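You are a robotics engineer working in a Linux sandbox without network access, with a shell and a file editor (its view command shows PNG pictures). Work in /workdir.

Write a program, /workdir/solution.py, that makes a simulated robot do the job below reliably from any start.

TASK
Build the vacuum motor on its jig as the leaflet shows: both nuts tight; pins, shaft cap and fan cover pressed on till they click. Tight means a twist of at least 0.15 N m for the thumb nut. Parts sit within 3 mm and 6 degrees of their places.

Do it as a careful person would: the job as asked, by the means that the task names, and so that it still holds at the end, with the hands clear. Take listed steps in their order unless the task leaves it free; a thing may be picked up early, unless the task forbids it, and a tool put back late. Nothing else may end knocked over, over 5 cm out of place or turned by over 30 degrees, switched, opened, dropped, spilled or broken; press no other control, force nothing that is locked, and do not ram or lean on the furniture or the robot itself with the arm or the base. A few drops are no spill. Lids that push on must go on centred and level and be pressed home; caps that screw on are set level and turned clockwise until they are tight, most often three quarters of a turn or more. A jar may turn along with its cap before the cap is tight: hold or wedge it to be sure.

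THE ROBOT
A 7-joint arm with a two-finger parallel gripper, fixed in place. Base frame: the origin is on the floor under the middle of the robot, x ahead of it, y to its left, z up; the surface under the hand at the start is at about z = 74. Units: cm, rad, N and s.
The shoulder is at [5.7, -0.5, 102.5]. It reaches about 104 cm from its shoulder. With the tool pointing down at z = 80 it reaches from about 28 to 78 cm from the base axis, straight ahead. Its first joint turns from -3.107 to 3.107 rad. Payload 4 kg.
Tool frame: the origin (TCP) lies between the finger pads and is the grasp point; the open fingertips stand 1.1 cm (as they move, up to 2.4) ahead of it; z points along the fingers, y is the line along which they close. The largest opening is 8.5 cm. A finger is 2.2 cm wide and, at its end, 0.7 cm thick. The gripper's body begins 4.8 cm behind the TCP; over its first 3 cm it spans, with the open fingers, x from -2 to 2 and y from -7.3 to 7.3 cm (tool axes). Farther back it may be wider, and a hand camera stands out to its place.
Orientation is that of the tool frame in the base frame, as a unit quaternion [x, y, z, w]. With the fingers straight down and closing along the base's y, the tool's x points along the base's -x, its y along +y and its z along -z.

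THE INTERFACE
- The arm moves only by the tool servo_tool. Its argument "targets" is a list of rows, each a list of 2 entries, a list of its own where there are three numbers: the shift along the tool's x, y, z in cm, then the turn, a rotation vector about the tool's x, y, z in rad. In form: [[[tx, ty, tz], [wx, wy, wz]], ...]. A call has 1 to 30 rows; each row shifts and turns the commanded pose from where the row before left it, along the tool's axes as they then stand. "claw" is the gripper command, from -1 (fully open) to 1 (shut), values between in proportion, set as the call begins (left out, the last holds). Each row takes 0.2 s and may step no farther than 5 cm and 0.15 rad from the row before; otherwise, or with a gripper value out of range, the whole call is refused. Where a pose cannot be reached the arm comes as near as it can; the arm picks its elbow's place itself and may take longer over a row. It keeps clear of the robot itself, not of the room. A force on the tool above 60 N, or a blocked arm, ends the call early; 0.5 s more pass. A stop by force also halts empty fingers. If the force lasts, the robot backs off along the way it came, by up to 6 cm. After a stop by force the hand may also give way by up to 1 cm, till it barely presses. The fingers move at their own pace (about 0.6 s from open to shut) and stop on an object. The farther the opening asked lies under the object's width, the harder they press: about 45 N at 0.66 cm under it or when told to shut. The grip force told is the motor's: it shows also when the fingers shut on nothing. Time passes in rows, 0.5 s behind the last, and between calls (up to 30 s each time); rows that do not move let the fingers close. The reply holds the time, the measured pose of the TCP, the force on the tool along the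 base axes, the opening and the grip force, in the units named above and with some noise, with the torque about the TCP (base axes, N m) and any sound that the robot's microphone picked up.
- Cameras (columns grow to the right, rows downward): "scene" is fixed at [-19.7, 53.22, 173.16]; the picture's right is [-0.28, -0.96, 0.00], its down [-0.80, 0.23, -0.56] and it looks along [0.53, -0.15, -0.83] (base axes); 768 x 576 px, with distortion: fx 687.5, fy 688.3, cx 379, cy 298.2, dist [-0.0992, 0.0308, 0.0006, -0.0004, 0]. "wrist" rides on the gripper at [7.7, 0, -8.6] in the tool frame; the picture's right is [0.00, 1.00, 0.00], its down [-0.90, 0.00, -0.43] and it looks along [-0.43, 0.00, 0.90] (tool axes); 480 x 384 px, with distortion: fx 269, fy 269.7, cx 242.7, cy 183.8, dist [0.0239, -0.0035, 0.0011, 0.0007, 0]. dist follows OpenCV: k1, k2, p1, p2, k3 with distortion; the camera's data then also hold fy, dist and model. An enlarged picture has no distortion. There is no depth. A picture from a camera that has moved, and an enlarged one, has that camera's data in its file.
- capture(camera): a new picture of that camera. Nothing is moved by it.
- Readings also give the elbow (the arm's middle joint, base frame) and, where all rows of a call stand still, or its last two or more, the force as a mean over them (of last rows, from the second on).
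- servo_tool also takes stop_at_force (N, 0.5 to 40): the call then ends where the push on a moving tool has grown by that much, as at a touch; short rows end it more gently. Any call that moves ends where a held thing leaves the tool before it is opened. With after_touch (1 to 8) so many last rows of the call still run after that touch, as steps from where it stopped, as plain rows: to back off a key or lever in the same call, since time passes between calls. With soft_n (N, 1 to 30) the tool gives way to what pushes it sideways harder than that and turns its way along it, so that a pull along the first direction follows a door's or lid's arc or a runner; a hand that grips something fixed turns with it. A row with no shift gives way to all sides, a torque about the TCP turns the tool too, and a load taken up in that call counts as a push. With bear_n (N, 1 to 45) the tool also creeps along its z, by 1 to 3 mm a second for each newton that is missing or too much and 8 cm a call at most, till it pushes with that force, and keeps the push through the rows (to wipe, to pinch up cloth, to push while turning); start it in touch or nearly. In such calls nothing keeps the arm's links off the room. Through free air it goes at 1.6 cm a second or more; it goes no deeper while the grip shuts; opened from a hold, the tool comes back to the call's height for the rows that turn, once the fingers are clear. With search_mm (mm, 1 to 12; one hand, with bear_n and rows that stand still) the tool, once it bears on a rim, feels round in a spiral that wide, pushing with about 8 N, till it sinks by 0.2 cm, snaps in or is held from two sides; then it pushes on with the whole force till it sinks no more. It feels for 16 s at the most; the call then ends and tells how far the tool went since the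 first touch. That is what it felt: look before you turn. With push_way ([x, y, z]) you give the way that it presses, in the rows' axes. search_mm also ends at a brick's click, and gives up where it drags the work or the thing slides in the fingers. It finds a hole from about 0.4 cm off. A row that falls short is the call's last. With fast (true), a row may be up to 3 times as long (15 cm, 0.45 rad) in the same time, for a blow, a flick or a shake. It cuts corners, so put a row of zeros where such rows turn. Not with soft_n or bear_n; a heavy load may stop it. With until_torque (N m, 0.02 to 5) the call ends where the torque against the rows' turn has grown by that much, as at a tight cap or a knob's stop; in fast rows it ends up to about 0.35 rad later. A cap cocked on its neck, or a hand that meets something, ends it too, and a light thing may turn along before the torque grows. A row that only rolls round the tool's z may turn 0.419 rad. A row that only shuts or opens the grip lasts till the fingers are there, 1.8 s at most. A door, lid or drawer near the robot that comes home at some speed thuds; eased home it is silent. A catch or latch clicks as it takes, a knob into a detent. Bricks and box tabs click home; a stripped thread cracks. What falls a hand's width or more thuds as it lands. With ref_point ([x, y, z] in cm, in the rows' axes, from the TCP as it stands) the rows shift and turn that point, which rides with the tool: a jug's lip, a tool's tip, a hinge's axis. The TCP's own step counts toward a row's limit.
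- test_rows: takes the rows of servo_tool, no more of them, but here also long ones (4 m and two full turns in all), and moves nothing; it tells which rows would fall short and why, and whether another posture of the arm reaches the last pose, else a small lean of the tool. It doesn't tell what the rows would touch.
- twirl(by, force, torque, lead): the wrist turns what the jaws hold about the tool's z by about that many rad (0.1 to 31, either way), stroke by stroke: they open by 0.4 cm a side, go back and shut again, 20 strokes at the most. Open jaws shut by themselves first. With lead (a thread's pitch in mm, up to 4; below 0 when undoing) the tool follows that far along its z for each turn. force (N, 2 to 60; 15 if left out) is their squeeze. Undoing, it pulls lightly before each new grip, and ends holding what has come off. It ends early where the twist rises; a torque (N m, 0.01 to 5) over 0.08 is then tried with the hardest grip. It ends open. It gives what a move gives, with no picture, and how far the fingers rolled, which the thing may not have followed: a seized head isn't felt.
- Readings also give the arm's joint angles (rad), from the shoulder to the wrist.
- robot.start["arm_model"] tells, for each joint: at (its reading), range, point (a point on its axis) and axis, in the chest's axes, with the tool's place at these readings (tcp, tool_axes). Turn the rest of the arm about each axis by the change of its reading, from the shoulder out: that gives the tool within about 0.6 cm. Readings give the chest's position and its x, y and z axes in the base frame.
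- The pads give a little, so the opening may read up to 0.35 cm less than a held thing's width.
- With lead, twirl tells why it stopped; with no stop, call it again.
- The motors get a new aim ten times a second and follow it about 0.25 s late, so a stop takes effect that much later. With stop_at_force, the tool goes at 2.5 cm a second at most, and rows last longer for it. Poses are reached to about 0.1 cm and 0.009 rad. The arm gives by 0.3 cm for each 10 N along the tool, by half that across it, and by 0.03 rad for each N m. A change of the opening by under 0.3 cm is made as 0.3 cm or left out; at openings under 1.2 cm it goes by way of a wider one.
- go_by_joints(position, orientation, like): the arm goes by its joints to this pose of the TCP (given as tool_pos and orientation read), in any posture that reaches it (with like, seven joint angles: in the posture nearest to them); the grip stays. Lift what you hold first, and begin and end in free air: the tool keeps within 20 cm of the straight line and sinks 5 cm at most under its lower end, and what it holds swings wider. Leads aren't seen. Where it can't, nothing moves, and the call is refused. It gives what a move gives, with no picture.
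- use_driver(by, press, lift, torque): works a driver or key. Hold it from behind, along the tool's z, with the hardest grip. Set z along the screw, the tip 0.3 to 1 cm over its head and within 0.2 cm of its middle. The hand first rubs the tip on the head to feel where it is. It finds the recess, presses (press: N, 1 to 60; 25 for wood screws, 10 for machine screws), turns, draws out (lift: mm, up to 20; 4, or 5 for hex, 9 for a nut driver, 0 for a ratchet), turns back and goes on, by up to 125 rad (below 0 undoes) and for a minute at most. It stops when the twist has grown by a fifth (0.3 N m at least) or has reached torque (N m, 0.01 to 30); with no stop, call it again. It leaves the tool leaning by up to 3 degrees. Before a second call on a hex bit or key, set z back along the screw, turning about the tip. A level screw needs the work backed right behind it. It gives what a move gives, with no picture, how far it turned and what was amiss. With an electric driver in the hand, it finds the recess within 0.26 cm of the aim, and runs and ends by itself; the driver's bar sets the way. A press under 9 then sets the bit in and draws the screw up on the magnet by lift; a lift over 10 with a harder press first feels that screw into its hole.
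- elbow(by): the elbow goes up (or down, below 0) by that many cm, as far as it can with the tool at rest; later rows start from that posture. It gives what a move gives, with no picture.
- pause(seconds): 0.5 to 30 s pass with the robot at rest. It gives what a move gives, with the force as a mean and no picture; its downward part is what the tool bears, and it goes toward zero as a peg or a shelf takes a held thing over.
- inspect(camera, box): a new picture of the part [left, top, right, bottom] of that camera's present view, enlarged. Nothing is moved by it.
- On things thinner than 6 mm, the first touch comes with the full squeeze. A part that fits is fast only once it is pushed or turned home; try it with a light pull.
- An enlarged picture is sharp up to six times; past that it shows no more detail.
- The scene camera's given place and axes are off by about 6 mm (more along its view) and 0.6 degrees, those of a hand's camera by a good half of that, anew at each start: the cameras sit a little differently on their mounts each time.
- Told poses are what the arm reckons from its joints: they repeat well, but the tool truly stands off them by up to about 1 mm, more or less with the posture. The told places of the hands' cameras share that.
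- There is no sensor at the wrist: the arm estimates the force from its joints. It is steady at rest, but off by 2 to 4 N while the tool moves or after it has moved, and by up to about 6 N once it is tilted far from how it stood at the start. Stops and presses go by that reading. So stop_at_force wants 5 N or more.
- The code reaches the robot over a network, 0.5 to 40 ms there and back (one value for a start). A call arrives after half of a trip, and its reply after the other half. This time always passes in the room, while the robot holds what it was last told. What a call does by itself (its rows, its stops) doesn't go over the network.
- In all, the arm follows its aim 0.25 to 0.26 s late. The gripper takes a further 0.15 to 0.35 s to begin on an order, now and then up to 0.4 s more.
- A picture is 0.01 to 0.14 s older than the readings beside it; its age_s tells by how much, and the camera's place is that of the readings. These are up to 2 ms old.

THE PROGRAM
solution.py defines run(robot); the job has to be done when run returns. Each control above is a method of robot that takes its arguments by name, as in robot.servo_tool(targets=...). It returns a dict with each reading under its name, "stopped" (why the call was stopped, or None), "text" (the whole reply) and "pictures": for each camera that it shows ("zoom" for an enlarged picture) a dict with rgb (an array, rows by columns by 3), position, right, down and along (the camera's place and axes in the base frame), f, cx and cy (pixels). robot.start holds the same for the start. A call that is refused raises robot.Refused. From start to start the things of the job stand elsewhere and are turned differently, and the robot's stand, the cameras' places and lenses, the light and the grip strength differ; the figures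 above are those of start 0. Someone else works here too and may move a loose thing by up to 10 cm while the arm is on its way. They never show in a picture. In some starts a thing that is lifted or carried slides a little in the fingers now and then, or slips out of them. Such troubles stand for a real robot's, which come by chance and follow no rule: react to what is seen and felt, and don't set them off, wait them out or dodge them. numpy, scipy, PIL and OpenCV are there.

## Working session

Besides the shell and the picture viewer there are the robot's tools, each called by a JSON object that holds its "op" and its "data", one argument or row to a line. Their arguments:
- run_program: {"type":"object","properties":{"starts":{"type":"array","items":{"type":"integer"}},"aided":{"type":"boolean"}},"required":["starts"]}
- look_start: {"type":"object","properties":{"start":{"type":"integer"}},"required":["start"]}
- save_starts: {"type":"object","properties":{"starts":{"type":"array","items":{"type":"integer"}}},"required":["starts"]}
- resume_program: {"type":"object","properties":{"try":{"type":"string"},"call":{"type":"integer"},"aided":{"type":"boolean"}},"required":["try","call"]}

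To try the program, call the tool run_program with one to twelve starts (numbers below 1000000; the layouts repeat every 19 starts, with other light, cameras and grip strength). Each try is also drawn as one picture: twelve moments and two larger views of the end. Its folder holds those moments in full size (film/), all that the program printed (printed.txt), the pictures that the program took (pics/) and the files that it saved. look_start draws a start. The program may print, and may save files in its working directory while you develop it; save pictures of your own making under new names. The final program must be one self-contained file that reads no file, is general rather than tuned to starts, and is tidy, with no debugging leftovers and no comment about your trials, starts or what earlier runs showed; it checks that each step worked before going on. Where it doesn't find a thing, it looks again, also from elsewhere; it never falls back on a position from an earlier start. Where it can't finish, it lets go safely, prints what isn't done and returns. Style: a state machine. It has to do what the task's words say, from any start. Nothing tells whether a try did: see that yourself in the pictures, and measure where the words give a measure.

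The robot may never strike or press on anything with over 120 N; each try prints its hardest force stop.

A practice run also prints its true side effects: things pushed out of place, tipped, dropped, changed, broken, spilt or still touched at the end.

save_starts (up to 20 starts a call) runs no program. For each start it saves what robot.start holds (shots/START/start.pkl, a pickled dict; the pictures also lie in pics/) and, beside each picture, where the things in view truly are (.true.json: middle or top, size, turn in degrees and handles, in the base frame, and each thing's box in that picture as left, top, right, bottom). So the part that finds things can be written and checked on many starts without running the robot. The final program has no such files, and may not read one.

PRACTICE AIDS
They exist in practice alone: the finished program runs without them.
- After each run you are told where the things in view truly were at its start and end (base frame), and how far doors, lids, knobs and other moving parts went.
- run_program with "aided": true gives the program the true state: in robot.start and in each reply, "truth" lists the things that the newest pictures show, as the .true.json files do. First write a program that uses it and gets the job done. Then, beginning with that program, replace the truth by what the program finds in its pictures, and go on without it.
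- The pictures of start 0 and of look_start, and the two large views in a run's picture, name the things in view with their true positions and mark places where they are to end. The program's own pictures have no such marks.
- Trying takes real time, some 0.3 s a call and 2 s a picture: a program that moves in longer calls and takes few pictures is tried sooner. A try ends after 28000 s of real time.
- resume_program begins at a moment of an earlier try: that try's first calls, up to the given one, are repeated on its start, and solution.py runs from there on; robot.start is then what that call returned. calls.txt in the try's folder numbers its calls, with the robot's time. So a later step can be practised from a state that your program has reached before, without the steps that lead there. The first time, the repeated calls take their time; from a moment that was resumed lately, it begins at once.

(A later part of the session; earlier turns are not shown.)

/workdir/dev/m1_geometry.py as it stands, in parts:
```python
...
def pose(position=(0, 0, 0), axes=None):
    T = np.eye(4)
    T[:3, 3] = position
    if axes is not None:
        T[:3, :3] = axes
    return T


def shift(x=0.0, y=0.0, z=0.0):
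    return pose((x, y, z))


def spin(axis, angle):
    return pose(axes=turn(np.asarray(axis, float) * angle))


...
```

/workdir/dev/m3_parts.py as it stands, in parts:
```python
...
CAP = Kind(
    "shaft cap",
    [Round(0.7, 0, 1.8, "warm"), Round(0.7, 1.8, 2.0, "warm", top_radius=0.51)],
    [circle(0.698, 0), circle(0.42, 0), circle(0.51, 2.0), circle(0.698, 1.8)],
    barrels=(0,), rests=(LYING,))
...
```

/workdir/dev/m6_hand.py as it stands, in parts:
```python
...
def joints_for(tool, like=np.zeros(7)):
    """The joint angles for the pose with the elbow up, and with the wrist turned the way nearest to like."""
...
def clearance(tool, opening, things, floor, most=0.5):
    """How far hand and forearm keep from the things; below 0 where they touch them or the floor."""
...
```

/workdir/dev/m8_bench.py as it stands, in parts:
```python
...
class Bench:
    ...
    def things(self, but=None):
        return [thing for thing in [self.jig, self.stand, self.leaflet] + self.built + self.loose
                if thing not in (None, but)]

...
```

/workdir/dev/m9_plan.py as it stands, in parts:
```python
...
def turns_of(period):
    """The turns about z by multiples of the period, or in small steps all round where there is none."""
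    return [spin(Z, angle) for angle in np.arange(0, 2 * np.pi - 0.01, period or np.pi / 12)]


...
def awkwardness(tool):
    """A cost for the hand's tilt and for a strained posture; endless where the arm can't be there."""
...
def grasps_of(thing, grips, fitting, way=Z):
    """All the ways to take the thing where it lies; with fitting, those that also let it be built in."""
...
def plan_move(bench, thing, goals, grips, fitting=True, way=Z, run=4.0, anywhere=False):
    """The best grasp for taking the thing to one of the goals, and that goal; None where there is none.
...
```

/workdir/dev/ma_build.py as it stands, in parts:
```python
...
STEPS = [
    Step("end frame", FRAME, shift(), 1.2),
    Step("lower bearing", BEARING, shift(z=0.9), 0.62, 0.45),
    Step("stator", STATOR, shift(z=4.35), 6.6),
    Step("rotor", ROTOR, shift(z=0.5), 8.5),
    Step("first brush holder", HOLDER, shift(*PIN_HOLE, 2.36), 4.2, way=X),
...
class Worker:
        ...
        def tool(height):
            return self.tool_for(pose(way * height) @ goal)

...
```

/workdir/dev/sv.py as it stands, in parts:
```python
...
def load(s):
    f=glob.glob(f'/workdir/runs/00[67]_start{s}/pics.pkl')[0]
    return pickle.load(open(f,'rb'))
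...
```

```bash
cd /workdir/dev; cat > tp2.py <<'EOF'
from dbg import *
w,n=pickle.load(open('/workdir/runs/024_start0/state_s14_639.pkl','rb')); b=w.bench; arm=w.arm
st=STEPS[15]; base=b.built[0].pose; th=[t for t in b.loose if t.kind is CAP][0]
G=[(base@st.place@shift(z=st.release)@t,0) for t in turns_of(0)]
others=b.things(but=th)
g,goal=plan_move(b,th,G,GRIPS[CAP][:1],True,Z,1.5,True); print(g.tool.round(2), joints_for(goal@g.tool))
th.pose=shift(22.5,52.5,73.97)@spin(Z,np.radians(150))@CAP.rests[0]
for g in grasps_of(th,GRIPS[CAP][:1],True):
    T=th.pose@g.tool
    if abs(T[2,1])>.1: continue
    best=min((awkwardness(p@g.tool),round(clearance(p@g.tool,1.9,others,b.floor),2)) for p,_ in G)
    print(g.tool[:3,3].round(2),g.tool[:3,2].round(2),g.tool[:3,0].round(2),'%.2f'%g.cost,'pick %.2f %.2f'%(awkwardness(T),clearance(T,2.4,others+[th],b.floor,.5)),joints_for(T).round(1),np.round(best,2))
EOF
python tp2.py
```

```text
[[ 0.87 -0.    0.5  -1.62]
 [-0.   -1.   -0.    0.  ]
 [ 0.5   0.   -0.87  3.4 ]
 [ 0.    0.    0.    1.  ]] [ 0.682  0.351  0.     2.017 -0.205  0.257  0.289]
[-1.63  0.    0.07] [ 0.5  -0.    0.87] [ 0.87  0.   -0.5 ] 0.35 pick 1.12 -1.00 [ 0.8  1.2  0.   1.4 -1.1  1.3 -0.6] [inf -1.]
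[-1.97  0.    0.25] [ 0.71 -0.    0.71] [ 0.71  0.   -0.71] 0.42 pick 0.66 0.31 [ 0.9  1.   0.   1.5 -0.9  1.1 -0.7] [inf -1.]
[-2.12  0.    0.71] [0.87 0.   0.5 ] [ 0.5   0.   -0.87] 0.35 pick 0.35 0.31 [ 1.   0.9  0.   1.5 -0.7  0.9 -1. ] [inf -1.]
[-2.11  0.    1.15] [ 0.97 -0.    0.26] [ 0.26  0.   -0.97] 0.23 pick 0.22 0.34 [ 1.1  0.9  0.   1.5 -0.4  0.8 -1.4] [  inf -5.76]
[-1.88  0.    1.85] [1. 0. 0.] [ 0.  0. -1.] 0.17 pick 0.26 0.36 [ 1.3  0.9  0.   1.5 -0.   0.8 -1.8] [  inf -5.88]
[-2.11  0.    2.43] [ 0.97 -0.   -0.26] [-0.26 -0.   -0.97] 0.51 pick 0.43 0.36 [ 1.4  0.9  0.   1.3  0.3  1.  -2.1] [  inf -1.44]
[-1.62  0.    3.4 ] [ 0.5   0.   -0.87] [-0.87  0.   -0.5 ] 0.68 pick 2.12 0.33 [ 1.7  1.4  0.   0.7  0.8  1.7 -2.4] [0.35 0.26]
[-1.62  0.    3.4 ] [ 0.5  -0.   -0.87] [ 0.87 -0.    0.5 ] 0.68 pick 1.70 -1.00 [1.7 1.4 0.  0.7 0.8 1.7 0.7] [0.35 0.26]
[-2.11  0.    2.43] [ 0.97 -0.   -0.26] [ 0.26 -0.    0.97] 0.51 pick 0.15 0.36 [1.4 0.9 0.  1.3 0.3 1.  1. ] [  inf -1.44]
[-1.88  0.    1.85] [ 1. -0. -0.] [ 0. -0.  1.] 0.17 pick 0.14 0.36 [1.3 0.9 0.  1.5 0.  0.8 1.3] [  inf -5.88]
[-2.11  0.    1.15] [ 0.97 -0.    0.26] [-0.26  0.    0.97] 0.23 pick 0.32 0.34 [ 1.1  0.9  0.   1.5 -0.4  0.8  1.8] [  inf -5.76]
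[-2.12  0.    0.71] [ 0.87 -0.    0.5 ] [-0.5   0.    0.87] 0.35 pick 0.65 0.31 [ 1.   0.9  0.   1.5 -0.7  0.9  2.2] [inf -1.]
[-1.97  0.    0.25] [ 0.71 -0.    0.71] [-0.71  0.    0.71] 0.42 pick 1.08 0.31 [ 0.9  1.   0.   1.5 -0.9  1.1  2.4] [inf -1.]
[-1.63  0.    0.07] [ 0.5  -0.    0.87] [-0.87  0.    0.5 ] 0.35 pick 1.63 -3.42 [ 0.8  1.2  0.   1.4 -1.1  1.3  2.6] [inf -1.]
```

```bash
cd /workdir; wc -l dev/*.py; ls runs
```

```text
    35 dev/calib0.py
    86 dev/dbg.py
     4 dev/fake.py
    18 dev/leaf.py
    91 dev/m1_geometry.py
    94 dev/m2_shapes.py
   187 dev/m3_parts.py
   225 dev/m4_vision.py
   131 dev/m5_finder.py
   130 dev/m6_hand.py
   128 dev/m7_arm.py
   174 dev/m8_bench.py
   168 dev/m9_plan.py
   148 dev/ma_build.py
    37 dev/meas.py
    61 dev/meas2.py
    24 dev/meas3.py
    20 dev/meas4.py
    12 dev/mont.py
    53 dev/old_vision.py
    20 dev/sv.py
    15 dev/tf.py
    22 dev/tp.py
    12 dev/tp2.py
    24 dev/util.py
    36 dev/x0.py
    36 dev/x1.py
  1991 total
002_start0
003_start0
004_start0
005_start0
006_start0
006_start1
006_start2
006_start3
006_start4
006_start5
006_start6
006_start7
006_start8
006_start9
007_start10
007_start11
007_start12
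007_start13
007_start14
007_start15
007_start16
007_start17
007_start18
008_start0
008_start16
009_start0
009_start10
009_start16
009_start3
010_start0
011_start0
012_start0
013_start0
014_start0
015_start0
016_start0
017_start0
018_start0
019_start0
020_start0
021_start0
022_start0
023_start0
024_start0
025_start0
```

```bash
cd /workdir/dev; cat m1_geometry.py m2_shapes.py m3_parts.py
```

```text
"""Builds the vacuum motor on its jig, step by step as the leaflet shows.

Units are cm, rad and N. A pose is a 4 x 4 matrix; unless a name says otherwise it is in the base frame.
"""
from functools import cached_property, lru_cache

import cv2
import numpy as np
from scipy import ndimage
from scipy.spatial.transform import Rotation

X, Y, Z = np.eye(3)


class Trouble(Exception):
    """A step did not go as it should; it may be tried again."""


# ---------------------------------------------------------------- poses

def turn(vector):
    return cv2.Rodrigues(np.asarray(vector, float))[0]


def pose(position=(0, 0, 0), axes=None):
    T = np.eye(4)
    T[:3, 3] = position
    if axes is not None:
        T[:3, :3] = axes
    return T


def shift(x=0.0, y=0.0, z=0.0):
    return pose((x, y, z))


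def spin(axis, angle):
    return pose(axes=turn(np.asarray(axis, float) * angle))


def inverse(T):
    return pose(-T[:3, :3].T @ T[:3, 3], T[:3, :3].T)


def carry(T, points):
    return np.asarray(points, float) @ T[:3, :3].T + T[:3, 3]


def nudge(step):
    """The pose made of a shift (the first three numbers) and a rotation vector (the last three)."""
    return pose(step[:3], turn(step[3:]))


def step_of(T):
    return np.concatenate([T[:3, 3], Rotation.from_matrix(T[:3, :3]).as_rotvec()])


def unit(vector):
    return np.asarray(vector, float) / max(np.linalg.norm(vector), 1e-9)


def wrap(angle, period=2 * np.pi):
    return (angle + period / 2) % period - period / 2


def heading(vector):
    return np.arctan2(vector[1], vector[0])


def level(angle):
    return np.array([np.cos(angle), np.sin(angle), 0.0])


def between(a, b):
    """The least rotation that takes direction a to direction b."""
    axis = np.cross(a, b)
    return turn(unit(axis) * np.arctan2(np.linalg.norm(axis), np.dot(a, b)))


def angle_between(a, b):
    return np.arctan2(np.linalg.norm(np.cross(a, b)), np.dot(a, b))


def apart(A, B):
    return np.linalg.norm(A[:3, 3] - B[:3, 3])


def hand_axes(yaw, pitch=0.0):
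    """Fingers down with the camera toward yaw, then pitched so that they point toward the camera's side."""
    x = level(yaw)
    return np.column_stack([x, np.cross(-Z, x), -Z]) @ turn(Y * pitch)
from m1_geometry import *


# ---------------------------------------------------------------- shapes

class Round:
    """A cylinder, tube or cone along z. With top_radius the radius runs from radius at low to that at high."""

    def __init__(self, radius, low, high, colour=None, bore=0.0, at=(0.0, 0.0), top_radius=None):
        self.radius, self.low, self.high, self.colour, self.bore, self.at = radius, low, high, colour, bore, at
        self.slope = 0.0 if top_radius is None else (top_radius - radius) / (high - low)

    def distance(self, points):
        r = np.hypot(points[..., 0] - self.at[0], points[..., 1] - self.at[1])
        z = points[..., 2]
        side = (r - self.radius - self.slope * (z - self.low)) / np.hypot(1.0, self.slope)
        if self.bore:
            side = np.maximum(side, self.bore - r)
        return corner_distance(side, np.maximum(self.low - z, z - self.high))

    def skin(self):
        """Points spread over its outside."""
        heights = np.linspace(self.low, self.high, 2 + int((self.high - self.low) / 0.8))
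        rings = [(self.radius + self.slope * (z - self.low), z) for z in heights]
        rings += [(r, z) for radius, z in (rings[0], rings[-1]) for r in np.arange(self.bore + 0.01, radius, 1.0)]
        return np.vstack([circle(r, z, self.at, 4 * int(3 + 1.5 * r))[:, :3] for r, z in rings])


class Box:
    """A box between the given limits, with its upright corners rounded."""

    def __init__(self, xs, ys, zs, colour=None, corner=0.0):
        limits = np.sort(np.array([xs, ys, zs], float), axis=1)
        self.middle, self.half = limits.mean(1), (limits[:, 1] - limits[:, 0]) / 2
        self.colour, self.corner = colour, corner

    def distance(self, points):
        over = np.abs(points - self.middle) - self.half
        side = corner_distance(over[..., 0] + self.corner, over[..., 1] + self.corner) - self.corner
        return corner_distance(side, over[..., 2])

    def skin(self, spacing=0.8):
        """Points spread over its outside."""
        grid = np.stack(np.meshgrid(*[np.linspace(-1, 1, 2 + int(2 * h / spacing)) for h in self.half]), -1)
        points = grid[np.abs(grid).max(-1) == 1] * self.half
        core = np.clip(points[:, :2], self.corner - self.half[:2], self.half[:2] - self.corner)
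        out = points[:, :2] - core
        points[:, :2] = core + out * np.minimum(1, self.corner / (np.linalg.norm(out, axis=1)[:, None] + 1e-9))
        return self.middle + points


def corner_distance(a, b):
    return np.hypot(np.maximum(a, 0), np.maximum(b, 0)) + np.minimum(np.maximum(a, b), 0)


def distance_to(solids, points):
    """Signed distance from each point to the nearest of the solids."""
    return np.min([solid.distance(points) for solid in solids], axis=0)


def circle(radius, z, at=(0.0, 0.0), count=None, arc=(0.0, 2 * np.pi)):
    """Edge samples, one to a row: a point and the edge's direction there."""
    count = count or int(np.clip(radius * 16, 20, 64))
    a = arc[0] + np.arange(count) / count * (arc[1] - arc[0])
    c, s = np.cos(a), np.sin(a)
    return np.column_stack([at[0] + radius * c, at[1] + radius * s, np.full(count, z), -s, c, np.zeros(count)])


def line(start, end, count=None):
    start, end = np.array(start, float), np.array(end, float)
    count = count or int(np.clip(np.linalg.norm(end - start) * 4, 5, 24))
    along = ((np.arange(count) + 0.5) / count)[:, None]
    return np.hstack([start + along * (end - start), np.tile(unit(end - start), (count, 1))])


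def rectangle(xs, ys, z, corner=0.0):
    """The straight parts of a level rectangle's sides."""
    (x0, x1), (y0, y1) = sorted(xs), sorted(ys)
    return np.vstack([line((x0 + corner, y, z), (x1 - corner, y, z)) for y in (y0, y1)]
                     + [line((x, y0 + corner, z), (x, y1 - corner, z)) for x in (x0, x1)])


def both_ways(edges):
    """The edges and their copy half a turn round z."""
    edges = np.vstack(edges)
    return np.vstack([edges, edges * [-1, -1, 1, -1, -1, 1]])


def flanks(cylinder, eye):
    """The two straight outlines of a cylinder as it is seen from eye."""
    offset = eye[:2] - cylinder.at
    half = np.arccos(min(1.0, cylinder.radius / max(np.linalg.norm(offset), 1e-6)))
    sides = [np.append(cylinder.at, 0) + cylinder.radius * level(heading(offset) + s * half) for s in (-1, 1)]
    return np.vstack([line(p + Z * cylinder.low, p + Z * cylinder.high, 10) for p in sides])
from m2_shapes import *


# ---------------------------------------------------------------- the things on the bench

UPRIGHT, LYING, INVERTED = np.eye(4), spin(Y, np.pi / 2), spin(Y, np.pi)


class Kind:
    """A thing's shape, with its origin on its axis at its foot as the leaflet shows it.

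    solids: what it is made of. paint: colour patches on it. edges: what a picture shows of it.
    barrels: its cylinders whose straight outlines show. period: the turn about z after which it looks the same
    (0 for a round thing). rests: the ways in which it may lie, the usual one first.
    """

    def __init__(self, name, solids, edges, paint=(), barrels=(), period=0.0, rests=(UPRIGHT,)):
        self.name, self.solids, self.paint, self.period = name, list(solids), list(paint), period
        self.edges = np.vstack(edges)
        self.barrels = [self.solids[k] for k in barrels]
        self.skin = np.vstack([solid.skin() for solid in self.solids])
        self.middle = (self.skin.min(0) + self.skin.max(0)) / 2
        self.radius = np.linalg.norm(self.skin - self.middle, axis=1).max()
        self.height = self.skin[:, 2].max()
        self.rests = [self.settled(rest) for rest in rests]

    def settled(self, rest):
        """The rest's pose over a floor at z = 0, with the thing's middle above the origin."""
        x, y, _ = carry(rest, self.middle)
        return shift(-x, -y, -carry(rest, self.skin)[:, 2].min()) @ rest

    def outline(self, eye):
        return np.vstack([self.edges] + [flanks(barrel, eye) for barrel in self.barrels])


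class Thing:
    """One thing of a kind, where it was last seen or put."""

    def __init__(self, kind, place):
        self.kind, self.pose = kind, place

    @property
    def middle(self):
        return carry(self.pose, self.kind.middle)

    @property
    def skin(self):
        return carry(self.pose, self.kind.skin)

    def distance(self, points):
        return distance_to(self.kind.solids, carry(inverse(self.pose), points))


def hole(radius, z, at=(0.0, 0.0)):
    return Round(radius, z - 0.1, z + 0.01, "dark", at=at)


PLATE_TOP = 1.4
JIG_PIN = np.array([3.1, -2.9])
ROD = np.array([0.0, 3.5])
PIN_HOLE = np.array([4.7, 0.0])
SCREWS = [(a * 7.8, b * 5.3) for a in (-1, 1) for b in (-1, 1)]
VENTS = [4.7 * level(a)[:2] for a in np.radians([-45, -15, 15, 45])]
SOCKET = np.array([4.71, 0.0])
SIDES = (-1, 1)

JIG = Kind(
    "jig",
    [Box((-9, 9), (-6.5, 6.5), (0, PLATE_TOP), "pale", 0.6)]
    + [Round(0.28, PLATE_TOP, 2.6, at=s * JIG_PIN) for s in SIDES],
    [rectangle((-8.98, 8.98), (-6.48, 6.48), 1.34, 1.0)] + [circle(0.2, PLATE_TOP, at, 12) for at in SCREWS],
    barrels=(1, 2), period=np.pi)

STAND = Kind(
    "stand",
    [Box((-7, 7), (-2.2, 2.2), (0, 3.15), "dim", 0.3), Box((-8, 8), (-2.2, 2.2), (0, 0.3), None, 0.3)],
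    [rectangle((-7, 7), (-2.19, 2.19), 3.15, 0.4), circle(1.25, 3.13, SOCKET, 40),
     circle(0.22, 3.13, (-5.6, 0), 14), circle(0.22, 3.13, (-1.2, 0), 14)],
    paint=[hole(1.2, 3.15, SOCKET)], period=2 * np.pi)

LEAFLET = Kind(
    "leaflet",
    [Box((-21.1, 21.1), (0, 30), (-0.2, 0), "pale")],
    [rectangle((-21.1, 21.1), (0, 30), 0)] + [line((-20, y, 0), (20, y, 0)) for y in (0.8, 9.5, 18.3, 27.0)],
    period=2 * np.pi, rests=(spin(X, np.radians(60)),))

FRAME = Kind(
    "end frame",
    [Round(0.24, 5.2, 11.6, at=s * ROD) for s in SIDES] + [Round(0.5, 0.6, 5.2, at=s * ROD) for s in SIDES]
    + [Box((s * 2.2, s * 5.5), (-1.04, 1.04), (0, 4.16), "dim") for s in SIDES]
    + [Box((-5.68, 5.68), (-4.58, 4.58), (0, 0.6), "dim", 2.9), Round(1.75, 0, 1.52, "dim", bore=1.32)],
    [both_ways([line((-2.7, 4.58, 0.6), (2.7, 4.58, 0.6), 12), circle(0.313, 0.6, JIG_PIN),
                circle(0.675, 0.6, (2.9, 2.7)), rectangle((2.21, 5.51), (-1.04, 1.04), 4.16),
                circle(0.23, 4.16, PIN_HOLE, 12), circle(0.5, 5.2, ROD, 12), circle(0.145, 11.7, ROD, 8)]),
     circle(1.757, 1.52), circle(1.327, 1.52)],
    barrels=(0, 1, 2, 3), period=np.pi)

BEARING = Kind(
    "bearing",
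    [Round(1.235, 0, 0.8, "pale", bore=0.41)],
    [circle(radius, z, count=32) for radius, z in ((1.075, 0.81), (0.656, 0.81), (0.417, 0.72), (1.235, 0.76))],
    paint=[Round(1.075, -0.01, 0.81, "red", bore=0.656), Round(0.4, 0.1, 0.7, "dark")])

STATOR = Kind(
    "stator",
    [Box((-2.9, 2.9), (-4.15, 4.15), (0.8, 3.76), "dim", 1.7), Round(2.9, 0, 4.6, bore=2.2, at=(0, 0))],
    [both_ways([line((2.9, -2.3, 3.77), (2.9, 2.3, 3.77), 14), line((-1, 4.15, 3.77), (1, 4.15, 3.77), 8),
                circle(1.7, 3.77, (1.2, 2.45), 8, (0.2, 1.4)), circle(1.7, 3.77, (-1.2, 2.45), 8, (1.75, 2.95)),
                circle(0.286, 3.73, ROD), circle(2.15, 3.73, count=10, arc=(-0.4, 0.4))])],
    paint=[Round(2.1, 3.7, 3.8, "dark")]
    + [Round(0.35, 4.0, 4.62, "warm", at=s * 2.58 * level(a)[:2]) for s in SIDES for a in np.linspace(0.8, 2.34, 9)],
    period=np.pi)

ROTOR = Kind(
    "rotor",
    [Round(0.4, 0, 1.18, "pale"), Round(1.19, 1.38, 3.33, "warm"), Round(1.98, 4.55, 7.5, "dim"),
     Round(0.6, 8.9, 9.55, "pale"), Round(0.4, 9.55, 13.8, "pale"), Round(0.6, 1.18, 1.38),
     Round(1.1, 3.33, 4.55, "warm", top_radius=1.75), Round(1.8, 7.5, 8.6, "warm", top_radius=1.5),
     Round(1.5, 8.6, 8.9, top_radius=0.7)],
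    [circle(0.36, 0, count=14), circle(1.19, 1.42), circle(1.19, 3.33), circle(1.98, 4.55), circle(1.98, 7.5),
     circle(0.6, 9.55, count=14), circle(0.36, 13.83, count=14)],
    barrels=(0, 1, 2, 3, 4), rests=(LYING,))

HOLDER = Kind(
    "brush holder",
    [Box((-2.7, 0.93), (-0.7, 0.7), (0, 1.4), "warm"), Box((0.93, 2.39), (-1, 1), (0, 1.37), "dark", 0.15),
     Box((-3.41, -2.7), (-0.5, 0.5), (0.2, 1.2), "dim")],
    [rectangle((-2.7, 0.935), (-0.7, 0.7), 1.41, 0.1), rectangle((0.935, 2.39), (-0.995, 0.995), 1.37, 0.2),
     rectangle((-3.41, -2.7), (-0.5, 0.5), 1.2, 0.1), circle(0.267, 1.38)],
    paint=[hole(0.3, 1.4)], period=2 * np.pi)

PIN = Kind(
    "lock pin",
    [Round(0.59, 1.5, 2.59, "red"), Round(0.197, 0.15, 1.5, "red"), Round(0.05, 0, 0.15, "red", top_radius=0.197)],
    [circle(0.59, 1.5), circle(0.55, 2.59), circle(0.08, 0, count=8)],
    barrels=(0, 1), rests=(LYING,))

BRACKET = Kind(
    "fan bracket",
    [Round(6.39, 1.59, 1.78, "dim"), Round(5.91, 1.78, 2.08, "dim", bore=0.69),
     Round(1.77, 2.08, 2.94, "dim", bore=1.32), Box((-2.9, 2.9), (-4.2, 4.2), (0, 1.59), None, 1.7)],
    [circle(6.395, 1.78), circle(1.773, 2.95), circle(1.322, 2.9), circle(0.69, 2.3),
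     both_ways([circle(0.272, 2.09, ROD, 14)] + [circle(0.371, 2.09, at, 12) for at in VENTS])],
    paint=[hole(0.65, 2.3)] + [Round(0.37, 2.0, 2.1, "hole", at=s * at) for s in SIDES for at in VENTS],
    period=np.pi)

NUT = Kind(
    "thumb nut",
    [Round(1.07, 0.8, 1.65, "warm", bore=0.27), Round(0.61, 0, 0.8, "warm", bore=0.27)],
    [circle(1.072, 1.64, count=32), circle(0.273, 1.64), circle(0.613, 0)],
    paint=[Round(0.27, 0.05, 1.6, "dark")], barrels=(0, 1))

SPACER = Kind(
    "spacer",
    [Round(0.85, 0, 0.95, "warm", bore=0.42)],
    [circle(0.85, 0.94, count=32), circle(0.425, 0.93), circle(0.85, 0.05)],
    paint=[Round(0.42, 0.1, 0.9, "dark")], barrels=(0,))

IMPELLER = Kind(
    "impeller",
    [Round(5.49, 0, 1.0, "pale", bore=1.53), Round(1.78, 1.0, 2.11, bore=1.53), Round(1.53, 0, 0.25, bore=0.42)],
    [circle(5.49, 1.01), circle(1.533, 2.11, count=40), circle(1.78, 2.11), circle(0.42, 0.22)],
    paint=[hole(0.42, 0.25)])

COLLAR = Kind(
    "collar",
    [Round(0.74, 0.17, 0.87, "pale", bore=0.42), Round(1.19, 0, 0.17, "pale", bore=0.42)],
    [circle(1.194, 0.16, count=32), circle(0.428, 0.86), circle(0.73, 0.86)],
    paint=[Round(0.42, 0.1, 0.8, "dark")], barrels=(0,))

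CAP = Kind(
    "shaft cap",
    [Round(0.7, 0, 1.8, "warm"), Round(0.7, 1.8, 2.0, "warm", top_radius=0.51)],
    [circle(0.698, 0), circle(0.42, 0), circle(0.51, 2.0), circle(0.698, 1.8)],
    barrels=(0,), rests=(LYING,))

COVER = Kind(
    "fan cover",
    [Round(6.3, 0, 3.45, bore=2.0), Round(6.15, 3.45, 4.25, "pale", bore=2.0, top_radius=2.3),
     Round(2.17, 4.2, 5.47, bore=1.98)],
    [circle(6.25, 3.5), circle(1.983, 5.5, count=48), circle(2.17, 5.45)],
    paint=[hole(1.6, 5.0)])

SEAL = Kind(
    "inlet seal",
    [Round(2.89, 0.05, 0.92, "blue", bore=2.24)],
    [circle(2.894, 0.9), circle(2.242, 0.9), circle(2.894, 0.12), circle(2.242, 0.12)])
```

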